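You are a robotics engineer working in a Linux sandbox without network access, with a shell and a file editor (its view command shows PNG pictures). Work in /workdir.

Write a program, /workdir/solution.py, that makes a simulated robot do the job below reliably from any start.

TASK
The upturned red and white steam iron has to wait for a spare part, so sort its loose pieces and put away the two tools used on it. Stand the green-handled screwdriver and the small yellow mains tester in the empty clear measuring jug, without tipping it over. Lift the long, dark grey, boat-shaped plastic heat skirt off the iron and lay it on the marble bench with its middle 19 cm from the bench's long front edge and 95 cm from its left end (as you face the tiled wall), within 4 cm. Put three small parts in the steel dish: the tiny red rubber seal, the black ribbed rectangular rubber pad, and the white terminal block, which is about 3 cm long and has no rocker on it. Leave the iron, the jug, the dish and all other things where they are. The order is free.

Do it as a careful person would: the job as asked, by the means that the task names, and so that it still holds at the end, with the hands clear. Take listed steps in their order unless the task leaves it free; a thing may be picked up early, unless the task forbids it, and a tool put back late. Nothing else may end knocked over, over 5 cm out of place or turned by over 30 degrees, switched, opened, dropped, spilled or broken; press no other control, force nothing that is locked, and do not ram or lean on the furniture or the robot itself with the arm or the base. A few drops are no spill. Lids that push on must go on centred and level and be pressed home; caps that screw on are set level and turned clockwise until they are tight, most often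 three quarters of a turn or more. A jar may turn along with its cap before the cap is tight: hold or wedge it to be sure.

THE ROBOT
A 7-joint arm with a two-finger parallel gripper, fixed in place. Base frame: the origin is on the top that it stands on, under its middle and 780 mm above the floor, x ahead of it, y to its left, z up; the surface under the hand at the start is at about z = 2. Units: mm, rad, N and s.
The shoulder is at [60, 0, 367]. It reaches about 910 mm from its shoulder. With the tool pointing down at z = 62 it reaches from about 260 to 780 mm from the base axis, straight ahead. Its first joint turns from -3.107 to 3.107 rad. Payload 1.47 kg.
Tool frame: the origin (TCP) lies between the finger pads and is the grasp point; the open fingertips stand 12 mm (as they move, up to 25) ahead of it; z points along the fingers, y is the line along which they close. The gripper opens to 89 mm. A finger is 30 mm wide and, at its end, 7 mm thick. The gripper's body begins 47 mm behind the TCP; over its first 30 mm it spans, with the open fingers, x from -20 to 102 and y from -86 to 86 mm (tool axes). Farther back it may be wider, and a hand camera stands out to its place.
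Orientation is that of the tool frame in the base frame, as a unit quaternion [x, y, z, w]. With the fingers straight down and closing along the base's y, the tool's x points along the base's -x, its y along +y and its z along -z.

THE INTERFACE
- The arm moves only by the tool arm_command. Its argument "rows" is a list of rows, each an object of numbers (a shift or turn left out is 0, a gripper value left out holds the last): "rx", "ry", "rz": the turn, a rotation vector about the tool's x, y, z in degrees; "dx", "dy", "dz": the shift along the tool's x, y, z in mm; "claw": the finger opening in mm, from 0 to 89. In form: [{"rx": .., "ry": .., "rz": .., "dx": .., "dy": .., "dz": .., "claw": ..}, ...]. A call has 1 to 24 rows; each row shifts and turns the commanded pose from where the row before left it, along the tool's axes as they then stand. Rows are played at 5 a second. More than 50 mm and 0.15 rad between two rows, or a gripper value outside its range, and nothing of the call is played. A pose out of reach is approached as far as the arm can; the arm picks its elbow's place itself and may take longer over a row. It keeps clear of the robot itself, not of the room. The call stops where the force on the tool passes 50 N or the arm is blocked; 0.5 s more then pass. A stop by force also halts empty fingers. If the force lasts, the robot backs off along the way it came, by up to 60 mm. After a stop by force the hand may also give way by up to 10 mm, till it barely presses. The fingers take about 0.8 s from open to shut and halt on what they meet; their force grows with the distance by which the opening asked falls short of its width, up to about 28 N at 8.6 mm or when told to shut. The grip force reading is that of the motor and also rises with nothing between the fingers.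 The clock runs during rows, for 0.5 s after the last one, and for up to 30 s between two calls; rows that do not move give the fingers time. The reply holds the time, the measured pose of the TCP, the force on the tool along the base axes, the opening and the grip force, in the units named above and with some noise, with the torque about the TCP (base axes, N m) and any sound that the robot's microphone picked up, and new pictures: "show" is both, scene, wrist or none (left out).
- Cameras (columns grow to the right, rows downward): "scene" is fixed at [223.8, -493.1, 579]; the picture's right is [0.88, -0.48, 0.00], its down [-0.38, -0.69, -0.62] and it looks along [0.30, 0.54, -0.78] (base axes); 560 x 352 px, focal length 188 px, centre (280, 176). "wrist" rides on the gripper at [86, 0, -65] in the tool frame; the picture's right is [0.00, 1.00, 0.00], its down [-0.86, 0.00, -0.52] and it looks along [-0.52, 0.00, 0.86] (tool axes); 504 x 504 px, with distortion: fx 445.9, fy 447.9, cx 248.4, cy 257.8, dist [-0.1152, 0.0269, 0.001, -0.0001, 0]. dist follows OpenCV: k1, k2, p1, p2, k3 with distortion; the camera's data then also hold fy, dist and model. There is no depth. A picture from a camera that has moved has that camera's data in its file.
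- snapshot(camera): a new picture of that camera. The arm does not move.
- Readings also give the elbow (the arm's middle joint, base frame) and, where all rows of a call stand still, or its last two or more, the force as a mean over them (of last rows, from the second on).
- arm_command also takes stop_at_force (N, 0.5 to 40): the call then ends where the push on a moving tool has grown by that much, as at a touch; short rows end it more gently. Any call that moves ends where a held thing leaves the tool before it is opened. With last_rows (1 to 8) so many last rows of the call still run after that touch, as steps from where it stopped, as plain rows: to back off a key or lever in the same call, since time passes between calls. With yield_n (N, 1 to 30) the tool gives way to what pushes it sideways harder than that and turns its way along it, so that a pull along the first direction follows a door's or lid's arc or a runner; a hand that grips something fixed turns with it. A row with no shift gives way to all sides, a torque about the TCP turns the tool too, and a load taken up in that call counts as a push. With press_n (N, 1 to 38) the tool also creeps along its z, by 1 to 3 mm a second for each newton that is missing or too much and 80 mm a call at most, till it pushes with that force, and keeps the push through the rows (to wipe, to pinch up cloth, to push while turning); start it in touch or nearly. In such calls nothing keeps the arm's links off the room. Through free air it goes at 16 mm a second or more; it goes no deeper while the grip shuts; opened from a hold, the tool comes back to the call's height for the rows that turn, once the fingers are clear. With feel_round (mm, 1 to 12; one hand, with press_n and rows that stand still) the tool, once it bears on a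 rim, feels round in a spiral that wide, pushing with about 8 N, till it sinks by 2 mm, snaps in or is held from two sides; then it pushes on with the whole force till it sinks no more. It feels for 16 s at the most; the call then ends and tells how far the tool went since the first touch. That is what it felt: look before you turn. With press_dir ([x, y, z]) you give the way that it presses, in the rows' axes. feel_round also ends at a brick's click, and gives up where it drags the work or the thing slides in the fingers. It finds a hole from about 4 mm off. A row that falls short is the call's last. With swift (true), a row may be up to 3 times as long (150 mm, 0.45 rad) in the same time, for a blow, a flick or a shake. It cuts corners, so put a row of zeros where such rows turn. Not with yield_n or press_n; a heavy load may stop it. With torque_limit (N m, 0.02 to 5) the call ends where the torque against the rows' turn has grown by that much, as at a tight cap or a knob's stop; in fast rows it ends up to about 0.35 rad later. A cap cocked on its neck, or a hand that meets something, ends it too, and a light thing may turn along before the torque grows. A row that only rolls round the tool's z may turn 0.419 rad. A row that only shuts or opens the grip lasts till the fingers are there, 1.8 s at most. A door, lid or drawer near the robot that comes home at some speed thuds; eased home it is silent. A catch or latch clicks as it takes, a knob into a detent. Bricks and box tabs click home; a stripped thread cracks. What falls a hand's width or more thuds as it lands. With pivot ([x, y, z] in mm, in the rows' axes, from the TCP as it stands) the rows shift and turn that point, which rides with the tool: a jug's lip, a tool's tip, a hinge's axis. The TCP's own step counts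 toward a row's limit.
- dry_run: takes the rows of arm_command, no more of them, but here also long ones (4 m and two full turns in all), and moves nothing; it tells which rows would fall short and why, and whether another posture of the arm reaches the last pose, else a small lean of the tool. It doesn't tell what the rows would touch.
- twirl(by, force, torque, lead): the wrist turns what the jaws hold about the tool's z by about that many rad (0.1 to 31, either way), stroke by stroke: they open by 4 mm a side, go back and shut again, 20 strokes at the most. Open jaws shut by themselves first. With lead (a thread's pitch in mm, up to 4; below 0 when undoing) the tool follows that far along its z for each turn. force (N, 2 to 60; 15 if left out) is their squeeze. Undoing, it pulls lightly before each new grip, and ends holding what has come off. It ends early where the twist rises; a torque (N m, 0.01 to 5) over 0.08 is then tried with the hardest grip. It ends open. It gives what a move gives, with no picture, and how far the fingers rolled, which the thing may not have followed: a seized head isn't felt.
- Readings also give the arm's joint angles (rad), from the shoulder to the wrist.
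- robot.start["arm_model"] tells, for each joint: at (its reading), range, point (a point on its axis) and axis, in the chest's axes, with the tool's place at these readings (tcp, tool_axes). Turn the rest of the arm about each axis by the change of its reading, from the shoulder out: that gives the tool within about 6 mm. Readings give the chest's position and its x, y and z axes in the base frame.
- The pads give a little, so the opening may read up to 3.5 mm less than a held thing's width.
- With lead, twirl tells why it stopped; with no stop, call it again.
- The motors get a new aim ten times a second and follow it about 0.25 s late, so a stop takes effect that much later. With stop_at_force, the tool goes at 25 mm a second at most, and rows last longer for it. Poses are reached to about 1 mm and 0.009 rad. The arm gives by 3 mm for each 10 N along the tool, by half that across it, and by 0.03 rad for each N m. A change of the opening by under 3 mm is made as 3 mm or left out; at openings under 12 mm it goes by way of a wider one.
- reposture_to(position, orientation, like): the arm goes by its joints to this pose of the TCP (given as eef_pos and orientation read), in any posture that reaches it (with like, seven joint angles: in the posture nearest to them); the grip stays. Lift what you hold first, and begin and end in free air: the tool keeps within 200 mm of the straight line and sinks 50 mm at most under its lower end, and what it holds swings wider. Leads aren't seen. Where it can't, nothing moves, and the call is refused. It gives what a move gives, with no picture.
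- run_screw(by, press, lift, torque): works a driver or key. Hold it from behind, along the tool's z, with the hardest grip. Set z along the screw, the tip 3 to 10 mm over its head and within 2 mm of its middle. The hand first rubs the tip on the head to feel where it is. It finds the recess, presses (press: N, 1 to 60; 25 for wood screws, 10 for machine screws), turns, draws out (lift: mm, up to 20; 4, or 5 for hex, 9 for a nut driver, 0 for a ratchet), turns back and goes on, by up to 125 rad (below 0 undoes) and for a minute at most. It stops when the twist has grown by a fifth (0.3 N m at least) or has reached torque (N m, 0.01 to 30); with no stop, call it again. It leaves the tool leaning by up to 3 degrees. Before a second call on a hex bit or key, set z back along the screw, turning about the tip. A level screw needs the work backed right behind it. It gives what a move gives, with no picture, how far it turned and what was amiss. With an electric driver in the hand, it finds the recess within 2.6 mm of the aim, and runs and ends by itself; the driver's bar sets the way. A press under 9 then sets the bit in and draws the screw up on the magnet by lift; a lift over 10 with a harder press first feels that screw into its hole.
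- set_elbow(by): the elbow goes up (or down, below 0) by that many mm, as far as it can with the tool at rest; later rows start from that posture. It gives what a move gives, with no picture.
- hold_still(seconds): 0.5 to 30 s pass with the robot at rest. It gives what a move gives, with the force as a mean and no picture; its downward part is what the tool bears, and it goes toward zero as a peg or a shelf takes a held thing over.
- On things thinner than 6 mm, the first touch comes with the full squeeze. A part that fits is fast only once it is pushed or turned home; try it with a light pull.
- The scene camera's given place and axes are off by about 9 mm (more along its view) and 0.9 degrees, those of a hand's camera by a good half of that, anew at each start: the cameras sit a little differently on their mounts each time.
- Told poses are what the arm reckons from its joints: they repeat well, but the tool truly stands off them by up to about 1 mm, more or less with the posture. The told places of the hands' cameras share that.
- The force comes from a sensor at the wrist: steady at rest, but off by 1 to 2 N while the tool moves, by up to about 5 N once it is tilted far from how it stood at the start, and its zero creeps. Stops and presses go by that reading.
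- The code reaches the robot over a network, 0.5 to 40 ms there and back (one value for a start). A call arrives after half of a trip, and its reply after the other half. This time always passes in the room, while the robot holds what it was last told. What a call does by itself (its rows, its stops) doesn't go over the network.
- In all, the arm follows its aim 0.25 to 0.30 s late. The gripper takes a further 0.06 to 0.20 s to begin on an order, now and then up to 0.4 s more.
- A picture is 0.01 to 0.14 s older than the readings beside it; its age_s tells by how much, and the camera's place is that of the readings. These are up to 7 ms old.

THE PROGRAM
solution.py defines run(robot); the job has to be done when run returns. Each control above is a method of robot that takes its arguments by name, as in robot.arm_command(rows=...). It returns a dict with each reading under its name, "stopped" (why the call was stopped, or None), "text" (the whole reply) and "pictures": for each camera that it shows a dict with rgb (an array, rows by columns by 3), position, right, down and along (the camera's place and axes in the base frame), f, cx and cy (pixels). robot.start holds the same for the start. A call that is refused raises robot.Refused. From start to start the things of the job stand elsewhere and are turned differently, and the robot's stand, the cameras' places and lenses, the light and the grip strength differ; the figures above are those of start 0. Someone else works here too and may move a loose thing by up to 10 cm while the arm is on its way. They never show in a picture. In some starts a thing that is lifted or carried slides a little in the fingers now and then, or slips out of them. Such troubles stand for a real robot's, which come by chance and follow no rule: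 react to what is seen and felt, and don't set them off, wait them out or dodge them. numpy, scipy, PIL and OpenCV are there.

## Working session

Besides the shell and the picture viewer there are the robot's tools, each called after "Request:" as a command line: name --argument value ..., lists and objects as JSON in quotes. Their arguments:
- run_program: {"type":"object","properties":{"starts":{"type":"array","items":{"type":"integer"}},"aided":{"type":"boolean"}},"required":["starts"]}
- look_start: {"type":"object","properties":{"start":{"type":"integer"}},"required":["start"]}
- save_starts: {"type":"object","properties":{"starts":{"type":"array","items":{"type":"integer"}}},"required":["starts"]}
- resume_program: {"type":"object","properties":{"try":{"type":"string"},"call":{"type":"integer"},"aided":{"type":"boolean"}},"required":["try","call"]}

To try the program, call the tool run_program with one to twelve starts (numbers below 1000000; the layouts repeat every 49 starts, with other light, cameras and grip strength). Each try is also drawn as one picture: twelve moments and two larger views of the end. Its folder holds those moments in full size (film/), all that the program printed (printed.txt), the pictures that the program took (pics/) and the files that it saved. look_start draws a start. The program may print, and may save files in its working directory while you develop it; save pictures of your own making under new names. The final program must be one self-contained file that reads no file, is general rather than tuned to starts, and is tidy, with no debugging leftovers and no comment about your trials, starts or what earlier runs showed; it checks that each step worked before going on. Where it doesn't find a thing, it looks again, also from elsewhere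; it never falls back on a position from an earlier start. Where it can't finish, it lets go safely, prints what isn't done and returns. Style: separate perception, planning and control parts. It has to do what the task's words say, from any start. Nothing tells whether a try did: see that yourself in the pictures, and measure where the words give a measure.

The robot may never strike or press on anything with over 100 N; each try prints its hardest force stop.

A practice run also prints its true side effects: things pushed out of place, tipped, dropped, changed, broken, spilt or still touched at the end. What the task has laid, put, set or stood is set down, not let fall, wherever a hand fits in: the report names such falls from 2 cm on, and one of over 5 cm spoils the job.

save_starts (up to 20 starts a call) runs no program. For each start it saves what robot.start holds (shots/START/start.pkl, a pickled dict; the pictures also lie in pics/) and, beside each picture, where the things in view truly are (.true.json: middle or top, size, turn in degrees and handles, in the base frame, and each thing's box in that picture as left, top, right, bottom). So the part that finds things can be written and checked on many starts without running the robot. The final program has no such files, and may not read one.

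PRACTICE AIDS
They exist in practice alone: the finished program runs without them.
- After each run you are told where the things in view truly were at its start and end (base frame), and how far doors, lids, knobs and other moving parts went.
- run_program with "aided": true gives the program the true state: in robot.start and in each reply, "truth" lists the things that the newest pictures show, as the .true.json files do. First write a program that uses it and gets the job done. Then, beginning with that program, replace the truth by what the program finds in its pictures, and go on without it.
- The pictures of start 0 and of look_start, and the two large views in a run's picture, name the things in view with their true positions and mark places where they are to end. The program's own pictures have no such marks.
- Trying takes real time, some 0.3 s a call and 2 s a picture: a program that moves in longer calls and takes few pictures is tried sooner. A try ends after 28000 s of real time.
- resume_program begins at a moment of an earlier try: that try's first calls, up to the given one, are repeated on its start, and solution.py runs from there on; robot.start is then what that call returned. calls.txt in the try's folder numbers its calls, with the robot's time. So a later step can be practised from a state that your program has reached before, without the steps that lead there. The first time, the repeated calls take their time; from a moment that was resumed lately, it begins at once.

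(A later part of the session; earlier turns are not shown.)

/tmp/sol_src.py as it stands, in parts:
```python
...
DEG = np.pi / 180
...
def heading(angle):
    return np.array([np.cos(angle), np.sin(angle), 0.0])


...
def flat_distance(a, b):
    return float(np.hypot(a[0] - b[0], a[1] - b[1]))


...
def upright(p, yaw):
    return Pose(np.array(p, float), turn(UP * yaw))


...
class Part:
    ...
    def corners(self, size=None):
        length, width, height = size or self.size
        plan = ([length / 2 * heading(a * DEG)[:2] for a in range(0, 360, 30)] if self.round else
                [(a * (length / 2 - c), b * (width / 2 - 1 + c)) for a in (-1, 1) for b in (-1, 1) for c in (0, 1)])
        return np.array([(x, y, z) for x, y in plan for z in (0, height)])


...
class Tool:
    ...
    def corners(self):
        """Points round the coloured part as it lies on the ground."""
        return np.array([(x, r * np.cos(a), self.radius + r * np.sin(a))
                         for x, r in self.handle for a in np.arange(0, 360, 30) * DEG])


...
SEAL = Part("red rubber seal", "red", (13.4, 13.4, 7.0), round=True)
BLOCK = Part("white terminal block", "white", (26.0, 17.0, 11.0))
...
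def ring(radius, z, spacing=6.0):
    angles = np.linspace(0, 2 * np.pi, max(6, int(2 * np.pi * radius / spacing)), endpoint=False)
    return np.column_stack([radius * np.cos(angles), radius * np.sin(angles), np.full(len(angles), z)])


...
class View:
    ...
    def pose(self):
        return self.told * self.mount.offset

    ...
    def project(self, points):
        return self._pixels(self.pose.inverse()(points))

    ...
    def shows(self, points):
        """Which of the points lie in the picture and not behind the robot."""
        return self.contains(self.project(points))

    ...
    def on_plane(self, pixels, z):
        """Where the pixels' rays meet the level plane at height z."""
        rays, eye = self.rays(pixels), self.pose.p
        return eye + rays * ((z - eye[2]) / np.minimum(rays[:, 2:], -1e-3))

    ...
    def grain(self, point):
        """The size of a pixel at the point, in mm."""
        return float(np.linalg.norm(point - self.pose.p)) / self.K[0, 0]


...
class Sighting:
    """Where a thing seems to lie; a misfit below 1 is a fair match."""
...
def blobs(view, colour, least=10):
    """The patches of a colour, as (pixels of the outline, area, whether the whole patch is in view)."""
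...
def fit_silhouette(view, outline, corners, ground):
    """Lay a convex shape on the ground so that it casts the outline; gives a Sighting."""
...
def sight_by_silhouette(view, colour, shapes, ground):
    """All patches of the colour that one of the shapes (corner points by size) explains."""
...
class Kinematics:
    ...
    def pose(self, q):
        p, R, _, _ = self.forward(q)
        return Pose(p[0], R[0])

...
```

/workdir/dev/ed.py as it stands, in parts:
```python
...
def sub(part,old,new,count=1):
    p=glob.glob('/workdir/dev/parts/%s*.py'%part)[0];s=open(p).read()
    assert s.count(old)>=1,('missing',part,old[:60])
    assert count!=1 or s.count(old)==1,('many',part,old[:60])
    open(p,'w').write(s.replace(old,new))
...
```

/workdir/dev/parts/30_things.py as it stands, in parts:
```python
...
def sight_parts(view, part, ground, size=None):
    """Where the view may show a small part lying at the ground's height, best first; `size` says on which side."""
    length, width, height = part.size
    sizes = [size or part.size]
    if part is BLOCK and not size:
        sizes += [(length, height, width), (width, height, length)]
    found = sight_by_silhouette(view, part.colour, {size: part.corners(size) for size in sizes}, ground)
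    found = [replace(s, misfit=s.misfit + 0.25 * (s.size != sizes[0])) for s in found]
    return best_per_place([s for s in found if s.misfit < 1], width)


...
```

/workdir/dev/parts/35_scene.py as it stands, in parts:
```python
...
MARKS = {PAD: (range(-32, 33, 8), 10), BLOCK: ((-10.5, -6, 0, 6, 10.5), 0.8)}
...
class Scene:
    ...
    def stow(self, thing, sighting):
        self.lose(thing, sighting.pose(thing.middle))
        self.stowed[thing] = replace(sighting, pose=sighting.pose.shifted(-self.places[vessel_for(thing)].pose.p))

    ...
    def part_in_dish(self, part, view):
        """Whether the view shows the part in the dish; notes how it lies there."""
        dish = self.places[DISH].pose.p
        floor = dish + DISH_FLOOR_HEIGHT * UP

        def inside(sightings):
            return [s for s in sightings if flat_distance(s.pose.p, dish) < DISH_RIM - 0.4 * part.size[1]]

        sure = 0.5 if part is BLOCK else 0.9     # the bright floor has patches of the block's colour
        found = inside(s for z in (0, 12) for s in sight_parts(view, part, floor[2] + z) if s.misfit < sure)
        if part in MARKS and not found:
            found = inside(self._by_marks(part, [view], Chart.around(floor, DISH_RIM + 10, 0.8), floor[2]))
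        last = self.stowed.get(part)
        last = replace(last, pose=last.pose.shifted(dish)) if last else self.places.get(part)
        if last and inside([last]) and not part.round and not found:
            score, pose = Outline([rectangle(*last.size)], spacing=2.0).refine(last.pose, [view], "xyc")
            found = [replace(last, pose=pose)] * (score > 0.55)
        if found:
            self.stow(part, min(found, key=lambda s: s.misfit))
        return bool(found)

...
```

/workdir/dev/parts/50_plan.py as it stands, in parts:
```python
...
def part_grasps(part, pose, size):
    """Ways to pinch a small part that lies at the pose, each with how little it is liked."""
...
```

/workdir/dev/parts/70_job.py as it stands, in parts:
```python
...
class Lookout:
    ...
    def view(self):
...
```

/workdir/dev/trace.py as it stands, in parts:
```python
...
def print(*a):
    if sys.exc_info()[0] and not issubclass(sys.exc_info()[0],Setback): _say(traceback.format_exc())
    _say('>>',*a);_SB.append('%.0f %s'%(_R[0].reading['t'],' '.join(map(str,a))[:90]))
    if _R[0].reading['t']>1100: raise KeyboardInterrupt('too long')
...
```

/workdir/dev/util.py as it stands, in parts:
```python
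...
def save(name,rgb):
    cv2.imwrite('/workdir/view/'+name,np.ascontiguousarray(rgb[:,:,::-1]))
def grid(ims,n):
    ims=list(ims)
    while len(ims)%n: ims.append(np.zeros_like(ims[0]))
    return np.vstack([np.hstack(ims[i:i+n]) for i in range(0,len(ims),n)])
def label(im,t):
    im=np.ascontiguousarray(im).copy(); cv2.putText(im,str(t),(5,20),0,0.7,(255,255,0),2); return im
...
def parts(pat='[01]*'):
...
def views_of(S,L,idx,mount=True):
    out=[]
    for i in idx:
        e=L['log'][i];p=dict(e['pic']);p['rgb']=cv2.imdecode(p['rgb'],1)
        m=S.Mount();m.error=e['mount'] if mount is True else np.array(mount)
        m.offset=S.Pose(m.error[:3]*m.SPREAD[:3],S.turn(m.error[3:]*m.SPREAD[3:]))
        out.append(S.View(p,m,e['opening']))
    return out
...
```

```bash
cd /workdir/dev; export OMP_NUM_THREADS=1 OPENBLAS_NUM_THREADS=1; rm -f ../view/*; cat parts/05_models.py | head -120; cat > t28.py <<'E'
import sys; from util import *
S=parts('[0123]*')
L=log('031_start223')
ims=[]
for i,e in enumerate(L['log']):
    t=e['truth'].get('red steam seal')
    if t is None or i<12: continue
    if i in (14,17,23,28,31,43,44,46,47,55,66,67,71,73,77,106,157,158):
        v=views_of(S,L,[i])[0]
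        c=np.array(t['centre'],float)
        px=v.project(c[None])[0].astype(int)
        print(i,e['ctx'][-2:],np.round(c),t.get('tilt'),t.get('size'),px)
        x,y=np.clip(px,40,463)
        ims.append(label(up(v.rgb[y-40:y+40,x-40:x+40],3),i))
save('seal.png',grid(ims,6))
E
python t28.py
```

```text
# ======================================================================================
# The hand and the things of the job, as shapes in their own frames
# ======================================================================================

HAND_CAMERA = Pose(np.array([86.0, 0.0, -65.0]), frame_from([-0.516, 0, 0.8566], [0, 1.0, 0]))
FINGER_WIDTH = 30.0
WIDE_OPEN = 89.0
MAT_TOP = 2.0


def fingertip_reach(opening):
    """How far the fingertips stand ahead of the TCP; they swing forward as they close."""
    return float(np.interp(opening, [0, 15, 30, 45, 60, 75, 89], [25, 25, 24.3, 22.8, 20.4, 16.8, 12]))


def box(x, y, z):
    """A box from its spans along the three axes: (pose of its middle, half sizes)."""
    spans = np.array([x, y, z], float)
    return Pose(spans.mean(1), np.eye(3)), np.abs(spans[:, 1] - spans[:, 0]) / 2


def finger_boxes(opening):
    tip, half = fingertip_reach(opening), opening / 2
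    return [box((-15, 15), (side * half, side * (half + thick)), (tip - back, tip - front))
            for side in (-1, 1) for thick, front, back in ((7, 0, 10), (13, 10, 46))]


def fingertip_points(opening):
    return np.array([(x, side * (opening / 2 + y), fingertip_reach(opening))
                     for x in np.linspace(-14, 14, 5) for side in (-1, 1) for y in (1, 6)])


def palm_boxes(opening):
    knuckle = 56 + opening / 3
    slant = turn([0, -31 * DEG, 0])
    return [box((-10, 10), (-opening / 2 - 28, opening / 2 + 28), (-36, fingertip_reach(opening) - 48)),
            box((-9, 9), (-knuckle, knuckle), (-60 - opening / 3, -34 - opening / 6)),
            box((-26, 26), (-49, 49), (-85, -47)),
            box((-38, 38), (-52, 52), (-185, -85)),
            box((-58, -30), (-18, 18), (-122, -82)),
            (Pose(np.array([89.0, 0, -83]), slant), np.array([15.0, 22, 15])),
            box((30, 80), (-12, 12), (-120, -82))]


@dataclass(frozen=True)
class Part:
    """A small part: a block of this length, width and height, with its origin under its middle."""
    name: str
    colour: str
    size: tuple
    round: bool = False
    look_from = 270.0

    @property
    def middle(self):
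        return self.size[2] / 2 * UP

    def boxes(self, size=None):
        length, width, height = size or self.size
        return [box((-length / 2, length / 2), (-width / 2, width / 2), (0, height))]

    def corners(self, size=None):
        length, width, height = size or self.size
        plan = ([length / 2 * heading(a * DEG)[:2] for a in range(0, 360, 30)] if self.round else
                [(a * (length / 2 - c), b * (width / 2 - 1 + c)) for a in (-1, 1) for b in (-1, 1) for c in (0, 1)])
        return np.array([(x, y, z) for x, y in plan for z in (0, height)])


@dataclass(frozen=True)
class Tool:
    """A hand tool along its own x, from the handle's end (the origin) to the tip."""
    name: str
    colour: str
    length: float
    handle: tuple       # (place along the tool, radius) of the coloured part
    grip_at: float
    leans: tuple
    look_from = 330.0

    @property
    def middle(self):
        return np.array([0.35 * self.length, 0, 0])

    @property
    def coloured(self):
        return self.handle[-1][0]

    @property
    def radius(self):
        return max(r for _, r in self.handle)

    def boxes(self, size=None):
        thick, r = max(x for x, r in self.handle if r > 0.7 * self.radius), self.radius
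        return [box((0, thick), (-r, r), (-r, r)), box((thick, self.length), (-3, 3), (-3, 3))]

    def corners(self):
        """Points round the coloured part as it lies on the ground."""
        return np.array([(x, r * np.cos(a), self.radius + r * np.sin(a))
                         for x, r in self.handle for a in np.arange(0, 360, 30) * DEG])


@dataclass(frozen=True)
class Body:
    """A larger thing, with its origin under its middle."""
    name: str
    height: float
    radius: float
    look_from: float
    shape: tuple

    @property
    def middle(self):
        return 0.7 * self.height * UP

    def boxes(self, size=None):
        return [box(*spans) for spans in self.shape]


SEAL = Part("red rubber seal", "red", (13.4, 13.4, 7.0), round=True)
BLOCK = Part("white terminal block", "white", (26.0, 17.0, 11.0))
17 [('inspect', 'white terminal block')] [486.   9.   6.] 0 [14.0, 14.0, 7.0] [ 88 156]
23 [('pick_up', 'red rubber seal'), ('inspect', 'red rubber seal')] [483.   3.   9.] 90 [14.0, 14.0, 7.0] [251 265]
28 [('pick_up', 'red rubber seal'), ('inspect', 'red rubber seal')] [483.   3.   9.] 90 [14.0, 14.0, 7.0] [253 260]
31 [('pick_up', 'red rubber seal'), ('inspect', 'red rubber seal')] [483.   3.   9.] 90 [14.0, 14.0, 7.0] [242 255]
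43 [('pick_up', 'red rubber seal'), ('inspect', 'red rubber seal')] [483.   3.   9.] 90 [14.0, 14.0, 7.0] [251 255]
46 [('pick_up', 'red rubber seal')] [483.   3.   9.] 90 [14.0, 14.0, 7.0] [247 213]
47 [('inspect', 'red rubber seal')] [483.   3.   9.] 90 [14.0, 14.0, 7.0] [247 260]
55 [('inspect', 'red rubber seal')] [483.   3.   9.] 90 [14.0, 14.0, 7.0] [241 255]
66 [('inspect', 'red rubber seal')] [483.   3.   9.] 90 [14.0, 14.0, 7.0] [252 258]
71 [('put_away',), ('inspect', 'steel dish')] [352. -33.  23.] 90 [14.0, 14.0, 7.0] [296 257]
73 [('put_away',)] [352. -33.  23.] 90 [14.0, 14.0, 7.0] [307 254]
77 [('put_away',)] [352. -33.  23.] 90 [14.0, 14.0, 7.0] [307 254]
106 [('put_away',), ('inspect', 'steel dish')] [352. -33.  23.] 90 [14.0, 14.0, 7.0] [200 230]
157 [('put_away',), ('inspect', 'steel dish')] [352. -33.  23.] 90 [14.0, 14.0, 7.0] [301 257]
158 [('put_away',), ('inspect', 'steel dish')] [352. -33.  23.] 90 [14.0, 14.0, 7.0] [301 255]
```

View /workdir/view/seal.png

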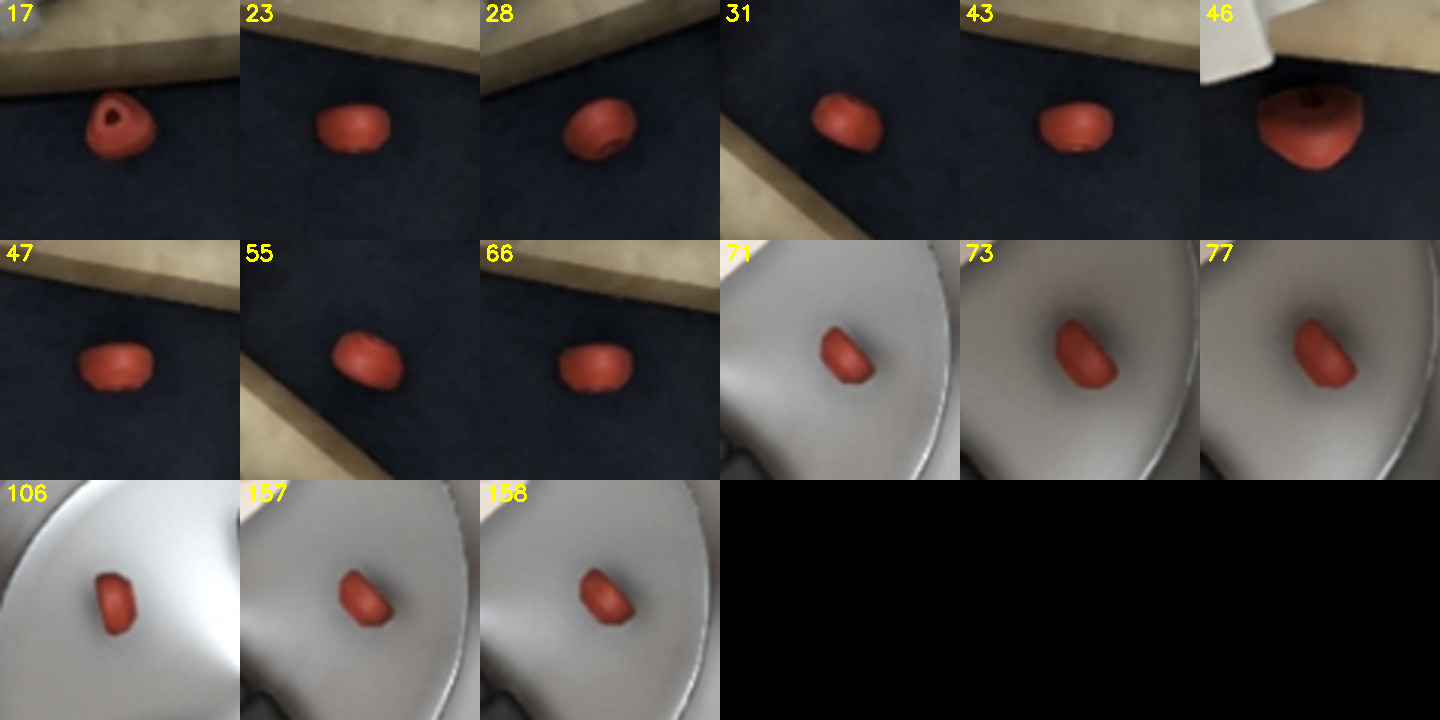

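```bash
cd /workdir/dev; sed -n 120,200p parts/05_models.py; cat parts/50_plan.py
```

```text
BLOCK = Part("white terminal block", "white", (26.0, 17.0, 11.0))
PAD = Part("black rubber pad", "black", (80.0, 36.0, 12.0))
TESTER = Tool("yellow mains tester", "yellow", 131.0, ((0, 6), (3, 6.7), (48, 6.7), (78, 5.5), (106, 3)),
              17.0, (35, 30, 40, 25, 45, 20))
SCREWDRIVER = Tool("green screwdriver", "green", 231.0, ((0, 9), (5, 14.5), (70, 14.5), (102, 14), (107, 11)),
                   45.0, (30, 20, 40, 10, 0))

DISH_RIM, DISH_HEIGHT, DISH_FLOOR, DISH_FLOOR_HEIGHT = 74.5, 42.0, 62.0, 14.0
JUG_RIM, JUG_FLOOR, JUG_HEIGHT = 59.5, 47.0, 145.0
JUG_SPOUT, JUG_HANDLE = 73.0, 100.0

# The skirt: origin under the middle of its length, x toward the nose, z up out of its tray.
SKIRT_OUTLINE = np.array([
    (-121, 0, 5), (-121, 52, 5), (-111, 58, 12), (-95, 61, 12), (-75, 62.5, 12), (-47, 63.5, 12),
    (-27, 63, 12), (0, 61, 5), (25, 55.5, 5), (46, 50, 5), (73, 40, 5), (84, 36, 14), (105, 24.5, 15),
    (122, 13.5, 17), (127.5, 0, 17), (122, -13, 17), (95, -29.5, 15), (74, -40, 14), (45, -51.5, 14),
    (19, -58.5, 14), (0, -61, 14), (-23, -63.5, 14), (-49, -64, 14), (-75, -63.5, 14), (-99, -62, 14),
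    (-111, -60, 14), (-121, -53, 5)], float)
SKIRT_RINGS = ((35.3, 2.0, 2, 10.7), (44.0, -12.8, 2, 6.7), (-52.5, 4.5, 2, 8.8), (-70.3, -5.3, 4, 7.5),
               (101.5, 0.3, 6, 10.2), (-88.7, 19.8, 7, 4.0), (-88.7, -20.3, 7, 4.0))
SKIRT_FLOOR = 2.5

DISH = Body("steel dish", DISH_HEIGHT, DISH_RIM, 290.0, ())
JUG = Body("measuring jug", JUG_HEIGHT, JUG_RIM, 310.0, ())
SKIRT = Body("heat skirt", 18.0, 128.0, 350.0,
             (((-127, 20), (-64, 64), (0, 18)), ((20, 75), (-56, 56), (0, 18)), ((75, 127), (-38, 38), (0, 20))))

PARTS, TOOLS = (PAD, BLOCK, SEAL), (TESTER, SCREWDRIVER)
WORK_DEPTH = 900.0      # the hand goes no farther than this from the front edge toward the wall
SKIRT_FROM_FRONT, SKIRT_FROM_LEFT, SKIRT_TOLERANCE = 190.0, 950.0, 40.0


def vessel_for(thing):
    return DISH if thing in PARTS else JUG if thing in TOOLS else None


def ring(radius, z, spacing=6.0):
    angles = np.linspace(0, 2 * np.pi, max(6, int(2 * np.pi * radius / spacing)), endpoint=False)
    return np.column_stack([radius * np.cos(angles), radius * np.sin(angles), np.full(len(angles), z)])


def box_points(boxes, spacing=8.0):
    """Points all over the faces of the boxes."""
    out = []
    for pose, half in boxes:
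        ticks = [np.linspace(-h, h, int(2 * h / spacing) + 2) for h in half]
        grid = np.stack(np.meshgrid(*ticks), -1).reshape(-1, 3)
        out.append(pose(grid[(np.abs(grid) >= half - 1e-6).any(1)]))
    return np.vstack(out)


def placed(pose, boxes):
    return [(pose * own, half) for own, half in boxes]


# The robot's own base plate and column, and the mast behind them.
BASE_PLATE = box_points([box((-125, 150), (-125, 225), (0, 100))], 20)
COLUMN = np.vstack([ring(62, z, 20) + [60, 0, 0] for z in range(100, 440, 20)])
MAST = np.array([-95.0, 180.0])


def dish_points(pose):
    return pose(np.vstack([ring(np.interp(z, [DISH_FLOOR_HEIGHT, DISH_HEIGHT], [DISH_FLOOR + 2, DISH_RIM]), z)
                           for z in np.linspace(4, DISH_HEIGHT, 6)]))


def jug_points(pose):
    wall = [ring(np.interp(z, [0, JUG_HEIGHT], [JUG_FLOOR, JUG_RIM]), z) for z in np.linspace(5, JUG_HEIGHT, 11)]
    extras = box_points([box((JUG_RIM, JUG_HANDLE), (-11, 11), (30, 136)),
                         box((-JUG_SPOUT, -JUG_RIM), (-14, 14), (130, JUG_HEIGHT))], 12)
    return pose(np.vstack(wall + [extras]))


# ======================================================================================
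# Planning: views, grasps, set-downs and the routes between them
# ======================================================================================

UPRIGHT_REACH = 710.0    # how far from the shoulder the hand gets to the bench with its fingers straight down
TIP_CLEARANCE = -0.3     # the closed fingertips just brush the ground, for the deepest grip on flat things


@dataclass
class Reach:
    """A straight move of the hand from `hover` to `pose`, and the posture at its start."""
    cost: float
    pose: Pose
    hover: Pose
    opening: float
    width: float = 0.0
    load: list = field(default_factory=list)
    away: Pose = None
    q: np.ndarray = None


def pinch_pose(centre, closing, tilt, ground, height, width, opening, roll=0.0):
    """The hand with its lowest fingertip corner at the ground and `centre` between the pads.

    A positive tilt points the fingers toward the camera's side, which raises the camera.
    """
    forward = np.cross(closing, -UP)
    R = frame_from(np.sin(tilt) * forward - np.cos(tilt) * UP, forward)
    sign, slant = (1.0 if tilt >= 0 else -1.0), max(abs(tilt), 1e-4)
    over = height - TIP_CLEARANCE
    far = min(over / np.tan(slant), FINGER_WIDTH / np.cos(slant) - over * np.tan(slant))
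    corner = at_height(centre, ground + TIP_CLEARANCE) - sign * forward * (far - over * np.tan(slant)) / 2
    pose = Pose(corner - R @ [-sign * FINGER_WIDTH / 2, 0, fingertip_reach(width)], R)
    pivot, rolled = at_height(centre, ground + height / 2), turn(forward * roll)
    pose = Pose(pivot + rolled @ (pose.p - pivot), rolled @ R)
    bottom = lowest(placed(pose, finger_boxes(width) + finger_boxes(opening)))
    return pose.shifted(UP * (ground + TIP_CLEARANCE - bottom))


def backed_off(pose, distance):
    return pose.shifted(-distance * pose.R[:, 2])


def grasp(cost, hand, opening, width, lift=55.0):
    return Reach(cost, hand, backed_off(hand, 80), opening, width, away=hand.shifted(lift * UP))


def part_grasps(part, pose, size):
    """Ways to pinch a small part that lies at the pose, each with how little it is liked."""
    length, width, height = size
    yaw, ground = bearing(pose.R[:, 0]), pose.p[2]
    # Cost, closing direction, the span between the fingers, and the part's extent across them.
    if part.round:
        lines = [(0.0, yaw + a * DEG, length, 0.0) for a in range(0, 180, 15)]
    else:
        lines = [(0.0, yaw + np.pi / 2, width, length), (0.6 if length < 50 else 3.0, yaw, length, width)]
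        lines += [(1.5, yaw + np.pi / 2 + a * DEG, width + 7, length) for a in (-14, 14)]
    rolls = (0, -4, 4, -8, 8) if length > 50 else (0, -6, 6)
    tilts = range(-48, 49, 8) if height > 9 else range(-32, 33, 8)
    out = []
    for (cost, angle, span, extent), flip, tilt, roll, (tight, spare), slide in itertools.product(
            lines, (0, np.pi), tilts, rolls, ((0.0, 22), (1.0, 12), (2.5, 7)), (0, -0.55, 0.55, -1, 1)):
        if span * abs(np.sin(roll * DEG)) > 0.45 * height or (slide and extent < 50 and abs(tilt) > height):
            continue
        opening = min(WIDE_OPEN, span + spare)
        centre = pose.p + slide * min(10 + extent / 5, 22) * heading(angle + np.pi / 2)
        hand = pinch_pose(centre, heading(angle + flip), tilt * DEG, ground, 0.85 * height, span, opening, roll * DEG)
        out.append(grasp(cost + tight + (tilt / 24) ** 2 + abs(roll) / 4 + 1.5 * abs(slide), hand, opening,
                         width if span == width + 7 else span))
    return out


def part_drags(pose, size, obstacles):
    """Ways to slide a cramped part into the open under the shut fingertips; it follows at about half their speed."""
    top, around = pose.p + size[2] * UP, obstacles.near(pose.p, 120)
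    around = np.vstack([around[around[:, 2] < 50], top + 999])
    out = []
    for azimuth, beyond in itertools.product(np.arange(0, 360, 10) * DEG, (15, 11, 7, 3, 0)):
        way, stroke = heading(azimuth), min(2 * beyond + size[1], 36)
        room = min(np.hypot(*(around - top - share * stroke * way).T[:2]).min() - share * 8 for share in (0.3, 0.6))
        for side in (1, -1):
            hand = Pose(top + (FINGER_WIDTH / 2 - beyond) * way + fingertip_reach(0) * UP, frame_from(-UP, side * way))
            out.append(Reach(max(0.0, 40 - room) / 3 + (15 - beyond) / 8, hand, backed_off(hand, 60), 0.0,
                             away=hand.shifted(stroke * way)))
    return out


def part_pulls(pose, size, shoulder):
    """Ways to draw a part that lies too far out toward the arm, under the edge of the shut and slanted fingertips."""
    inward = unit(at_height(shoulder - pose.p, 0))
    out = []
    for x, y, tilt in itertools.product(np.linspace(-1, 1, 9), np.linspace(-1, 1, 5), np.array([36, 44, 52]) * DEG):
        spot = pose([x * (size[0] / 2 - 5), y * (size[1] / 2 - 5), size[2]])
        R = frame_from(-np.sin(tilt) * inward - np.cos(tilt) * UP, -inward)
        hand = Pose(spot - R @ [-FINGER_WIDTH / 2, 0, fingertip_reach(0)], R)
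        cost = ((spot - pose.p) @ inward + abs(np.cross(spot - pose.p, inward)[2])) / 6
        out.append(Reach(cost, hand, hand.shifted(50 * UP + 25 * inward), 0.0, away=hand.shifted(55 * inward)))
    return out


def tool_grasps(tool, pose):
    """Ways to take a lying tool by its handle with the fingers slanted toward its tip."""
    along = unit(at_height(pose.R[:, 0], 0))
    ground, width = pose.p[2] - tool.radius, 2 * tool.radius
    out = []
    for (rank, lean), side, (tight, spare) in itertools.product(enumerate(tool.leans), (1, -1), ((0, 22), (1, 12))):
        hand = pinch_pose(pose([tool.grip_at, 0, 0]), side * np.cross(along, UP), side * max(lean, 0.1) * DEG,
                          ground, tool.radius, width, width + spare)
        out.append(grasp(0.4 * rank + tight, hand, width + spare, width))
    return out


# Where the skirt's walls are tall enough to pinch: how little that is liked, which side, and how far along.
SKIRT_PINCHES = ((0, -1, -12.0), (0.6, -1, -33.0), (1.2, -1, 9.0), (2.5, -1, -56.0), (3.5, -1, 32.0),
                 (5, 1, -52.0), (5.5, 1, -66.0))


def skirt_grasps(pose):
    """Ways to pinch one of the skirt's side walls, best near the balance point."""
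    out = []
    for (cost, side, x), flip, tilt, roll in itertools.product(
            SKIRT_PINCHES, (1, -1), (0, -8, 8, -20, 20, -32, 32), (0, -4, 4, -9, 9)):
        if side > 0 and (abs(tilt) > 8 or roll):        # the lower wall holds only in a square grip
            continue
        wall = SKIRT_OUTLINE[side * SKIRT_OUTLINE[:, 1] > 20][::side]
        before, here, after = np.interp([x - 12, x, x + 12], wall[:, 0], wall[:, 1])
        normal = unit([-(after - before) / 24, 1, 0])
        hand = pose * pinch_pose([x, here - 4.5 * side], flip * normal, tilt * DEG, SKIRT_FLOOR + 1.3, 10, 6, 28,
                                 roll * DEG)
        out.append(grasp(cost + abs(tilt) / 6 + abs(roll) / 3, hand, 28.0, 5.0, lift=40.0))
    return out


def snag_risk(way, snags):
    """How much of the places where the fingertips met something before the fingers would pass through again."""
    risk = 0.0
    for points in snags:
        x, y, z = np.abs(way.pose.inverse()(points)).T
        risk += np.mean((x < FINGER_WIDTH / 2 + 2) & (np.abs(y - way.opening / 2 - 6) < 8) & (z < 60))
    return risk


def correction(thing, planned, seen):
    """The small move that takes a thing from where it was thought to lie to where it is seen."""
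    if thing in PARTS:
        spin = 0.0 if thing.round else wrap(bearing(seen.R[:, 0]) - bearing(planned.R[:, 0]), np.pi)
        seen = Pose(seen.p, turn(UP * spin) @ planned.R)
    return seen * planned.inverse()


def dish_set_downs(part, held, width, dish, taken, size=None):
    """Ways to set a held part on the dish's floor, off the `taken` points and with room left for the rest."""
    load, opening = placed(held, part.boxes(size)), min(WIDE_OPEN, width + 9)
    corners, half = box_points(part.boxes(size), 40), np.array(size or part.size)[:2] / 2
    spots = dish.p + np.vstack([ring(r, DISH_FLOOR_HEIGHT + 1, 10) for r in (12, 22, 30, 38)])
    room = DISH_FLOOR + 2 - np.hypot(*(spots - dish.p).T[:2])
    if len(taken):
        room = np.minimum(room, spatial.cKDTree(taken[:, :2]).query(spots[:, :2])[0])
    out = []
    for spot, yaw in itertools.product(spots[room >= min(half[1], room.max())], np.arange(0, 360, 30) * DEG):
        goal = upright(spot, yaw)
        if np.hypot(*(goal(corners) - dish.p).T[:2]).max() > DISH_FLOOR - 4:
            continue
        hand = goal * held.inverse()
        crowd = max(0.0, 7 - gap_to_points(placed(hand, finger_boxes(opening) + load), taken)) ** 2 / 10
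        apart = np.linalg.norm(np.maximum(np.abs(goal.inverse()(spots)[:, :2]) - half, 0), axis=1)
        cramped = max(0.0, 32 - np.minimum(room, apart).max()) / 5 * (part is not PARTS[-1])
        out.append(Reach(crowd + cramped, hand, hand.shifted(UP * (DISH_HEIGHT - DISH_FLOOR_HEIGHT + 18)),
                         opening, width, load))
    return out


# How a tool may stand in the jug: how little that is liked, its tip's place along and across the way it leans,
# and how far out its top is. Let go close to the wall, a tool stays as steep as it was stood.
STANCES = {SCREWDRIVER: ((0, -2, 0, 39), (0.3, -20, 0, 39), (0.5, -8, 20, 38), (0.5, -8, -20, 38)),
           TESTER: ((0, 14, 0, 45.5), (0.6, 8, 0, 44), (1.6, 12, 0, 40), (3, -2, 0, 28), (4, -12, 0, 8))}


def jug_set_downs(tool, held, jug, taken):
    """Ways to stand a held tool tip down on the jug's floor, leaning toward the wall that will carry it."""
    load = placed(held, tool.boxes())
    tall = tool.length > JUG_HEIGHT
    out = []
    for (cost, foot, aside, top), azimuth in itertools.product(STANCES[tool], np.arange(0, 360, 30) * DEG):
        way = heading(azimuth)
        tip = jug.p + foot * way + aside * np.cross(UP, way) + 4 * UP
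        up = unit(jug.p + top * way + (4 + min(JUG_HEIGHT, tool.length)) * UP - tip)
        sweeps = (JUG_HEIGHT * up, JUG_HEIGHT * UP, -JUG_FLOOR * way)
        crowd = max(0.0, 14 - min(gap_to_segment(tip, tip + sweep, taken) for sweep in sweeps)) / 4
        toward_handle = max(0.0, way @ jug.R[:, 0]) if tall else 0.0
        for spin in np.arange(0, 360, 20) * DEG:
            hand = Pose(tip + up * tool.length, np.roll(frame_from(-up, heading(spin)), 1, axis=1)) * held.inverse()
            off_lean = 1 - way @ unit(at_height(hand.R[:, 2], 0) + 1e-6)
            if hand.R[2, 2] < 0.1:
                out.append(Reach(cost + crowd + 0.5 * off_lean + 0.3 * toward_handle, hand,
                                 hand.shifted(UP * (JUG_HEIGHT + 20)), 2 * tool.radius + 11, 2 * tool.radius, load,
                                 hand.shifted(-45 * hand.R[:, 2] + 25 * UP)))
    return out


def skirt_set_downs(held, corner):
    """Ways to lay the held skirt along the bench with its middle on the asked place."""
    load = placed(held, SKIRT.boxes())
    out = []
    for back, flip, skew in itertools.product((4, 12, 22), (0, np.pi), (0, -6, 6)):
        goal = corner * upright((SKIRT_FROM_LEFT, SKIRT_FROM_FRONT - back, 0.5), flip + skew * DEG)
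        hand = goal * held.inverse()
        reach_in = corner.inverse()(goal(SKIRT_OUTLINE))[:, 1].max() - SKIRT_FROM_FRONT
        out.append(Reach(back / 10 + max(0.0, reach_in - 60) / 4, hand, hand.shifted(60 * UP), 22.0, 5.0, load))
    return out


def camera_way(cost, eye, target, right):
    hand = Pose(eye, frame_from(target - eye, right)) * HAND_CAMERA.inverse()
    return Reach(cost, hand, hand, WIDE_OPEN)


def close_views(target, distance, shoulder, sway):
    """Ways to aim the hand camera at the target from above, swayed to one side by that many degrees."""
    outward = unit(at_height(target - shoulder, 0))
    out = []
    for (cost, lean), roll in itertools.product(((0, 6), (0.3, 15), (0.5, -6), (1.2, 24), (1.5, -16), (2.5, 33), (4, 42)),
                                                range(-180, 180, 30)):
        along = unit(np.tan(lean * DEG) * outward + np.tan(sway * DEG) * np.cross(UP, outward) - UP)
        out.append(camera_way(cost + abs(roll) / 180, target - distance * along, target,
                              heading(bearing(outward) + (roll - 90) * DEG)))
    return out


# Bearing, radius, lean and roll of the survey's views. Those that may be near the wall come last,
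# and the changing roll and lean let the camera's mount be worked out.
SURVEY_STOPS = ((20, 560, 2, 0), (-5, 560, 2, 15), (-30, 560, 2, -15), (-55, 560, 2, 0), (-80, 560, 2, 0),
                (-55, 510, -16, 35), (-20, 510, -16, -35), (15, 510, -16, 35), (50, 510, -16, -35),
                (66, 560, 2, 0), (42, 560, 2, 20))


def wide_view(shoulder, azimuth, radius, lean, roll):
    """The hand camera high over the bench, at that bearing and radius from the shoulder."""
    eye = at_height(shoulder + radius * heading(azimuth * DEG), 580)
    along = np.tan(lean * DEG) * heading(azimuth * DEG) - UP
    return camera_way(0.0, eye, eye + along, heading((azimuth + roll - 90) * DEG))


def corner_views(edge, shoulder, distance, swing):
    """Ways to look from in front of the bench at its front edge, that far to the left of the robot."""
    target = edge([-distance, 50, 0])
    out = []
    for extra, radius, roll in itertools.product((0, 12, 24, 36), (430, 380), (0, -25, 25, -50, 50)):
        eye = at_height(shoulder + radius * heading(bearing(edge.R[:, 0]) - (swing - extra) * DEG), 560)
        right = heading(bearing(target - eye) + (roll - 90) * DEG)
        out.append(camera_way(extra / 12 + abs(roll) / 40, eye, target, right))
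    return out


class Planner:
    """Picks among ways of reaching something, and finds a clear route there."""

    def __init__(self, kinematics):
        self.kinematics = kinematics

    @staticmethod
    def travel(a, b):
        return float(np.abs(a - b) @ [0.5, 0.3, 0.3, 0.3, 0.35, 0.25, 0.2])

    def choose(self, ways, obstacles, q_now, need=3.0, wish=12.0, most=3):
        """The best few ways that the arm can follow with at least the needed clearance."""
        ways = sorted((w for w in ways if self.kinematics.may_reach(w.pose)), key=lambda w: w.cost)
        good = []
        while ways and not (len(good) >= most and ways[0].cost > good[0].cost - 0.8):
            batch = []
            while ways and len(batch) < 40:
                way = ways.pop(0)
                gap = self.hand_gap(way, obstacles, need, wish)
                if gap >= need:
                    batch.append(replace(way, cost=way.cost + 3 * (1 - gap / wish) ** 2))
            good = sorted(good + self._with_postures(batch, obstacles, q_now), key=lambda w: w.cost)
        return good[:most]

    @staticmethod
    def hand_gap(way, obstacles, need, wish=12.0):
        steps = int(np.linalg.norm(way.hover.p - way.pose.p) / 18) + 1
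        gap = wish
        for share in np.linspace(0, 1, steps):
            gap = min(gap, obstacles.hand_gap(way.pose.toward(way.hover, share), way.opening, way.load, wish))
            if gap < need:
                return gap
        for share in (0.4, 1.0) if way.away is not None else ():
            gap = min(gap, obstacles.hand_gap(way.pose.toward(way.away, share), way.opening, (), wish))
        return gap

    def _with_postures(self, ways, obstacles, q_now):
        kinematics = self.kinematics
        pairs = [(way, q) for way, found in zip(ways, kinematics.postures([w.pose for w in ways])) for q in found]
        if not pairs:
            return []
        hovering, arrived = kinematics.descend([way.hover for way, _ in pairs], [q for _, q in pairs])
        out = []
        for (way, q), above, good in zip(pairs, hovering, arrived):
            if good and np.abs(above - q).max() < 1.0 and min(
                    obstacles.arm_gap(kinematics, q), obstacles.arm_gap(kinematics, above)) > 5:
                strain = max(kinematics.strain(q), kinematics.strain(above))
                out.append(replace(way, q=above, cost=way.cost + strain + 0.5 * self.travel(q_now, above)))
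        return out

    def route(self, start, goal, obstacles, opening, load, margin):
        """Postures from start to goal between which the arm may go by its joints, or None."""
        def gap(q):
            pose = self.kinematics.pose(q)
            floor = lowest(placed(pose, finger_boxes(opening) + list(load)))
            hand, arm = obstacles.hand_gap(pose, opening, load, margin), obstacles.arm_gap(self.kinematics, q)
            return pose.p, min(hand, arm + 8, floor)

        def roomy(q):
            """Clear by the margin, or by less only on the way out of or into a tight end."""
            p, room = gap(q)
            return room >= min([margin] + [own - 2 + 0.1 * np.linalg.norm(p - end) for end, own in ends])

        def clear(a, b):
            if (id(a), id(b)) not in verdicts:
                shares = np.linspace(0, 1, int(np.abs(a - b).max() / 0.05) + 2)
                verdicts[id(a), id(b)] = all(roomy(a + (b - a) * s) for s in sorted(shares, key=lambda s: abs(s - 0.5)))
            return verdicts[id(a), id(b)]

        ends, verdicts = [gap(start), gap(goal)], {}
        firsts, lasts = [start] + self._raised(start), [goal] + self._raised(goal)
        for i, j in sorted(itertools.product(range(len(firsts)), range(len(lasts))), key=lambda ij: (max(ij), sum(ij))):
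            stops = [start] + [firsts[i]] * (i > 0) + [lasts[j]] * (j > 0) + [goal]
            if all(clear(a, b) for a, b in zip(stops, stops[1:])):
                return stops
        return None

    def _raised(self, q):
        """The posture with the hand ever higher, and at last drawn in over the arm's own middle reach."""
        pose = self.kinematics.pose(q)
        outward = unit(at_height(pose.p - self.kinematics.shoulder, 0))
        middle = np.sign(480 - flat_distance(pose.p, self.kinematics.shoulder)) * outward
        poses = [pose.shifted(rise * (UP + 0.2 * middle)) for rise in (35, 80, 140, 220)]
        raised, arrived = self.kinematics.descend(poses, q)
        high = np.array([q[0] + q[2], -0.1, 0, 1.7, 0, 1.3, np.clip(q[6] + q[4], self.kinematics.low[6],
                                                                      self.kinematics.high[6])])
        return list(raised[arrived]) + [high]
```

```bash
cd /workdir/dev; export OMP_NUM_THREADS=1 OPENBLAS_NUM_THREADS=1; cat ed.py; python - <<'E'
from ed import *
sub('05','''    size: tuple
    round: bool = False
''','''    size: tuple
    toppled: tuple = ()     # its sizes when it lies on another side
    round: bool = False
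''')
sub('05','''        length, width, height = size or self.size
        plan = ([length / 2 * heading(a * DEG)[:2] for a in range(0, 360, 30)] if self.round else
                [(a * (length / 2 - c), b * (width / 2 - 1 + c)) for a in (-1, 1) for b in (-1, 1) for c in (0, 1)])
        return np.array([(x, y, z) for x, y in plan for z in (0, height)])
''','''        length, width, height = size or self.size
        if self.round:
            thick = self.size[2]
            cone = np.vstack([ring(r * length / 2, z * thick, 2.5) for r, z in ((0.9, 0), (1.03, 0.3), (0.65, 1))])
            return cone if length == width else cone[:, [0, 2, 1]] + (0, -thick / 2, height / 2)
        plan = [(a * (length / 2 - c), b * (width / 2 - 1 + c)) for a in (-1, 1) for b in (-1, 1) for c in (0, 1)]
        return np.array([(x, y, z) for x, y in plan for z in (0, height)])
''')
sub('05','''"red", (13.4, 13.4, 7.0), round=True)''','''"red", (13.4, 13.4, 7.0), ((13.4, 7.0, 13.4),), round=True)''')
sub('05','''"white", (26.0, 17.0, 11.0))''','''"white", (26.0, 17.0, 11.0), ((26.0, 11.0, 17.0), (17.0, 11.0, 26.0)))''')
sub('30','''    length, width, height = part.size
    sizes = [size or part.size]
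    if part is BLOCK and not size:
        sizes += [(length, height, width), (width, height, length)]
''','''    sizes = (size,) if size else (part.size,) + part.toppled
''')
sub('30','''if s.misfit < 1], width)''','''if s.misfit < 1], part.size[1])''')
sub('50','''    if part.round:
        lines''','''    if length == width:
        lines''')
E
grep -n "part_grasps" parts/*.py
cat > t28.py <<'E'
import sys,glob; from util import *
S=parts('[0123]*')
import collections
res=collections.defaultdict(list)
for run in ['031_start223','031_start215','031_start216','031_start221','031_start224','031_start227','031_start230','031_start235','024_start121','024_start150']:
  L=log(run)
  for i,e in enumerate(L['log']):
    t=e['truth'].get('red steam seal')
    if t is None or i<12 or e['held']: continue
    c=np.array(t['centre'],float)
    v=views_of(S,L,[i])[0]
    if not v.shows(c) or np.linalg.norm(v.pose.p-c)>340: continue
    g=t['foot_top_z'][0]
    out=[]
    for size in (S.SEAL.size,)+S.SEAL.toppled:
        f=[s for s in S.sight_by_silhouette(v,'red',{size:S.SEAL.corners(size)},g) if S.flat_distance(s.pose.p,c)<15]
        b=min(f,key=lambda s:s.misfit,default=None)
        out.append((b.misfit,S.flat_distance(b.pose.p,c)) if b else (9,9))
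    res[t['tilt']>45 and t['tilt']<135].append(np.ravel(out))
for k,r in res.items():
    r=np.array(r);print('edge' if k else 'flat',len(r));r=r[r.min(1)<9]
    print(np.round(np.percentile(r,[10,50,90,100],axis=0),2)); print('edge chosen',np.mean(r[:,2]+0.25<r[:,0]))
E
python t28.py
```

```text
import glob
def sub(part,old,new,count=1):
    p=glob.glob('/workdir/dev/parts/%s*.py'%part)[0];s=open(p).read()
    assert s.count(old)>=1,('missing',part,old[:60])
    assert count!=1 or s.count(old)==1,('many',part,old[:60])
    open(p,'w').write(s.replace(old,new))
def between(part,start,end,new):
    p=glob.glob('/workdir/dev/parts/%s*.py'%part)[0];s=open(p).read()
    i=s.index(start);j=s.index(end,i) if end else len(s)
    open(p,'w').write(s[:i]+new+s[j:])
parts/50_plan.py:48:def part_grasps(part, pose, size):
parts/70_job.py:281:        ways = (part_grasps(thing, place.pose, place.size) if thing in PARTS else
flat 57
[[0.43 0.82 0.6  0.88]
 [0.5  1.47 0.88 1.56]
 [0.63 2.83 1.09 3.41]
 [1.37 3.39 1.21 4.31]]
edge chosen 0.01818181818181818
edge 40
[[0.6  1.06 0.26 0.4 ]
 [1.02 2.02 0.32 1.06]
 [1.24 3.89 0.4  2.12]
 [1.45 6.47 0.49 3.44]]
edge chosen 0.85
```

```bash
cd /workdir/dev; export OMP_NUM_THREADS=1 OPENBLAS_NUM_THREADS=1; cat > t29.py <<'E'
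import sys,glob; from util import *
S=parts('[0123]*')
data=[]
for run in ['031_start223','031_start215','031_start216','031_start221','031_start224','031_start227','031_start230','031_start235','024_start121','024_start150']:
  L=log(run)
  for i,e in enumerate(L['log']):
    t=e['truth'].get('red steam seal')
    if t is None or i<4 or e['held']: continue
    c=np.array(t['centre'],float)
    v=views_of(S,L,[i])[0]
    if not v.shows(c): continue
    hs=[cv2.convexHull(o.astype(np.float32))[:,0] for o,a,w in S.blobs(v,'red') if w and np.linalg.norm(o.mean(0)-v.project(c[None])[0])<15]
    if hs: data.append((v,hs,c,t['foot_top_z'][0],45<t['tilt']<135,np.linalg.norm(v.pose.p-c)>340))
for prof in ([(6.7,0),(6.7,7)],[(6,0),(6.9,2.1),(4.4,7)],[(7,0),(7,3),(4.5,7)],[(6.5,0),(7,2),(7,4),(5,7)],[(7,0),(7.2,3.5),(5,7.3)],[(6.3,0),(7.2,2),(6.6,5),(4.8,7.3)]):
    cone=np.vstack([S.ring(r,z,2.5) for r,z in prof]);edge=cone[:,[0,2,1]]+(0,-3.5,6.7)
    print(prof)
    for E,F in ((0,0),(0,1),(1,0),(1,1)):
        r=[]
        for v,hs,c,g,e,f in data:
            if e==E and f==F:
                row=[]
                for sh in (cone,edge):
                    b=min((S.fit_silhouette(v,h,sh,g) for h in hs),key=lambda s:s.misfit);row+=[b.misfit,S.flat_distance(b.pose.p,c)]
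                r.append(row)
        r=np.array(r);print('  edge',E,'far',F,len(r),np.round(np.percentile(r,50,axis=0),2),np.round(np.percentile(r,90,axis=0),2),'edge chosen %.2f'%np.mean(r[:,2]+0.25<r[:,0]))
E
python t29.py
```

```text
[(6.7, 0), (6.7, 7)]
  edge 0 far 0 55 [0.5  1.47 1.14 1.72] [0.66 2.63 1.25 3.45] edge chosen 0.04
  edge 0 far 1 61 [0.48 1.97 0.59 3.03] [0.69 4.   1.02 5.23] edge chosen 0.02
  edge 1 far 0 40 [0.96 1.59 0.56 1.41] [1.1  3.08 0.64 2.23] edge chosen 0.90
  edge 1 far 1 37 [0.71 2.92 0.48 1.82] [0.87 4.15 0.7  2.39] edge chosen 0.35
[(6, 0), (6.9, 2.1), (4.4, 7)]
  edge 0 far 0 55 [0.5  1.47 0.89 1.58] [0.63 2.84 1.09 3.4 ] edge chosen 0.02
  edge 0 far 1 61 [0.42 1.56 0.54 3.07] [0.57 3.78 0.88 5.92] edge chosen 0.03
  edge 1 far 0 40 [1.02 2.02 0.32 1.07] [1.24 3.87 0.4  2.11] edge chosen 0.85
  edge 1 far 1 37 [0.61 3.55 0.33 1.77] [0.94 5.12 0.47 2.75] edge chosen 0.51
[(7, 0), (7, 3), (4.5, 7)]
  edge 0 far 0 55 [0.46 1.46 0.99 1.72] [0.54 2.9  1.13 3.39] edge chosen 0.02
  edge 0 far 1 61 [0.38 1.61 0.53 3.03] [0.49 3.47 0.95 6.37] edge chosen 0.05
  edge 1 far 0 40 [0.99 2.13 0.37 1.06] [1.15 4.1  0.43 2.32] edge chosen 0.93
  edge 1 far 1 37 [0.61 3.76 0.37 1.51] [0.91 5.49 0.59 2.92] edge chosen 0.51
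[(6.5, 0), (7, 2), (7, 4), (5, 7)]
  edge 0 far 0 55 [0.47 1.38 0.98 1.72] [0.53 2.75 1.14 3.43] edge chosen 0.02
  edge 0 far 1 61 [0.4  1.65 0.57 3.14] [0.47 3.68 0.94 5.83] edge chosen 0.03
  edge 1 far 0 40 [1.   1.78 0.29 1.08] [1.16 3.58 0.34 2.11] edge chosen 0.95
  edge 1 far 1 37 [0.6  3.27 0.3  1.83] [0.89 4.87 0.53 2.7 ] edge chosen 0.70
[(7, 0), (7.2, 3.5), (5, 7.3)]
  edge 0 far 0 55 [0.47 1.48 0.96 1.69] [0.51 2.82 1.09 3.42] edge chosen 0.02
  edge 0 far 1 61 [0.38 1.56 0.5  3.12] [0.5  3.7  0.91 5.96] edge chosen 0.03
  edge 1 far 0 40 [1.01 1.96 0.35 1.04] [1.16 3.87 0.4  2.04] edge chosen 0.95
  edge 1 far 1 37 [0.63 3.52 0.35 1.7 ] [0.9  5.13 0.6  2.75] edge chosen 0.65
[(6.3, 0), (7.2, 2), (6.6, 5), (4.8, 7.3)]
  edge 0 far 0 55 [0.46 1.42 0.95 1.75] [0.56 2.76 1.09 3.47] edge chosen 0.02
  edge 0 far 1 61 [0.37 1.67 0.55 3.09] [0.47 3.74 0.9  5.68] edge chosen 0.03
  edge 1 far 0 40 [1.04 1.91 0.26 1.19] [1.2  3.53 0.3  2.24] edge chosen 0.95
  edge 1 far 1 37 [0.61 3.36 0.28 1.74] [0.92 4.71 0.51 2.66] edge chosen 0.70
```

```bash
cd /workdir/dev; export OMP_NUM_THREADS=1 OPENBLAS_NUM_THREADS=1; python - <<'E'
from ed import *
sub('05','''    round: bool = False
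''','''    profile: tuple = ()     # (radius, height) of a round part
''')
sub('05','''        if self.round:
            thick = self.size[2]
            cone = np.vstack([ring(r * length / 2, z * thick, 2.5) for r, z in ((0.9, 0), (1.03, 0.3), (0.65, 1))])
            return cone if length == width else cone[:, [0, 2, 1]] + (0, -thick / 2, height / 2)
''','''        if self.profile:
            lying = np.vstack([ring(radius, z, 2.5) for radius, z in self.profile])
            return lying if length == width else lying[:, [0, 2, 1]] + (0, -width / 2, height / 2)
''')
sub('05','''((13.4, 7.0, 13.4),), round=True)''','''((13.4, 7.0, 13.4),), ((6.5, 0), (7, 2), (7, 4), (5, 7)))''')
sub('50','''def part_grasps(part, pose, size):''','''def part_grasps(pose, size):''')
sub('70','''part_grasps(thing, place.pose''','''part_grasps(place.pose''')
sub('50','''0.0 if thing.round else''','''0.0 if thing is SEAL else''')
sub('35','''        if last and inside([last]) and not part.round and not found:
''','''        if part in MARKS and last and inside([last]) and not found:
''')
sub('35','''        if found:
            self.stow(part, min(''','''        if part is SEAL and not found:      # it may be half hidden, and nothing else in the dish is red
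            spots = [view.on_plane(outline, floor[2]).mean(0) for outline, area, _ in blobs(view, part.colour)
                     if 35 < area * view.grain(floor) ** 2 < 250]
            found = inside(Sighting(upright(spot, 0), 1.0, part.size) for spot in spots)
        if found:
            self.stow(part, min(''')
E
grep -n "\.round" parts/*.py | grep -v np.round
cat > t30.py <<'E'
import sys,glob,os; from util import *
S=parts('[0123]*')
import collections
C=collections.Counter()
for d in sorted(glob.glob('/workdir/runs/031_*')+glob.glob('/workdir/runs/024_*')+glob.glob('/workdir/runs/023_*')):
  run=os.path.basename(d);L=log(run);T={}
  for i,e in enumerate(L['log']):
    T.update(e['truth'])
    if e['held'] or 'steel parts dish' not in e['truth'] or 'red steam seal' not in T: continue
    D=np.array(T['steel parts dish']['centre'],float);D[2]=T['steel parts dish']['foot_top_z'][0]
    v=views_of(S,L,[i])[0]
    if np.linalg.norm(v.pose.p-D)>380 or not v.shows(S.ring(70,40)+D).all(): continue
    floor=D+14*S.UP
    spots = [v.on_plane(o, floor[2]).mean(0) for o, area, _ in S.blobs(v,'red') if 35 < area * v.grain(floor) ** 2 < 250]
    seen=any(S.flat_distance(s,D)<69 for s in spots)
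    tr=S.flat_distance(T['red steam seal']['centre'],D)<70
    C[tr,seen]+=1
    if tr!=seen: print(run,i,tr,seen,e['ctx'])
print(C)
E
python t30.py
```

```text
parts/10_camera.py:95:                cv2.fillConvexPoly(mask, cv2.convexHull(pixels.round().astype(np.int32)), 1)Traceback (most recent call last):
  File "/workdir/dev/t30.py", line 6, in <module>
    run=os.path.basename(d);L=log(run);T={}
                              ~~~^^^^^
  File "/workdir/dev/util.py", line 24, in log
    return pickle.load(open(glob.glob(f'/workdir/runs/{run}*/log.pkl')[0],'rb'))
                            ~~~~~~~~~~~~~~~~~~~~~~~~~~~~~~~~~~~~~~~~~~^^^
IndexError: list index out of range
```

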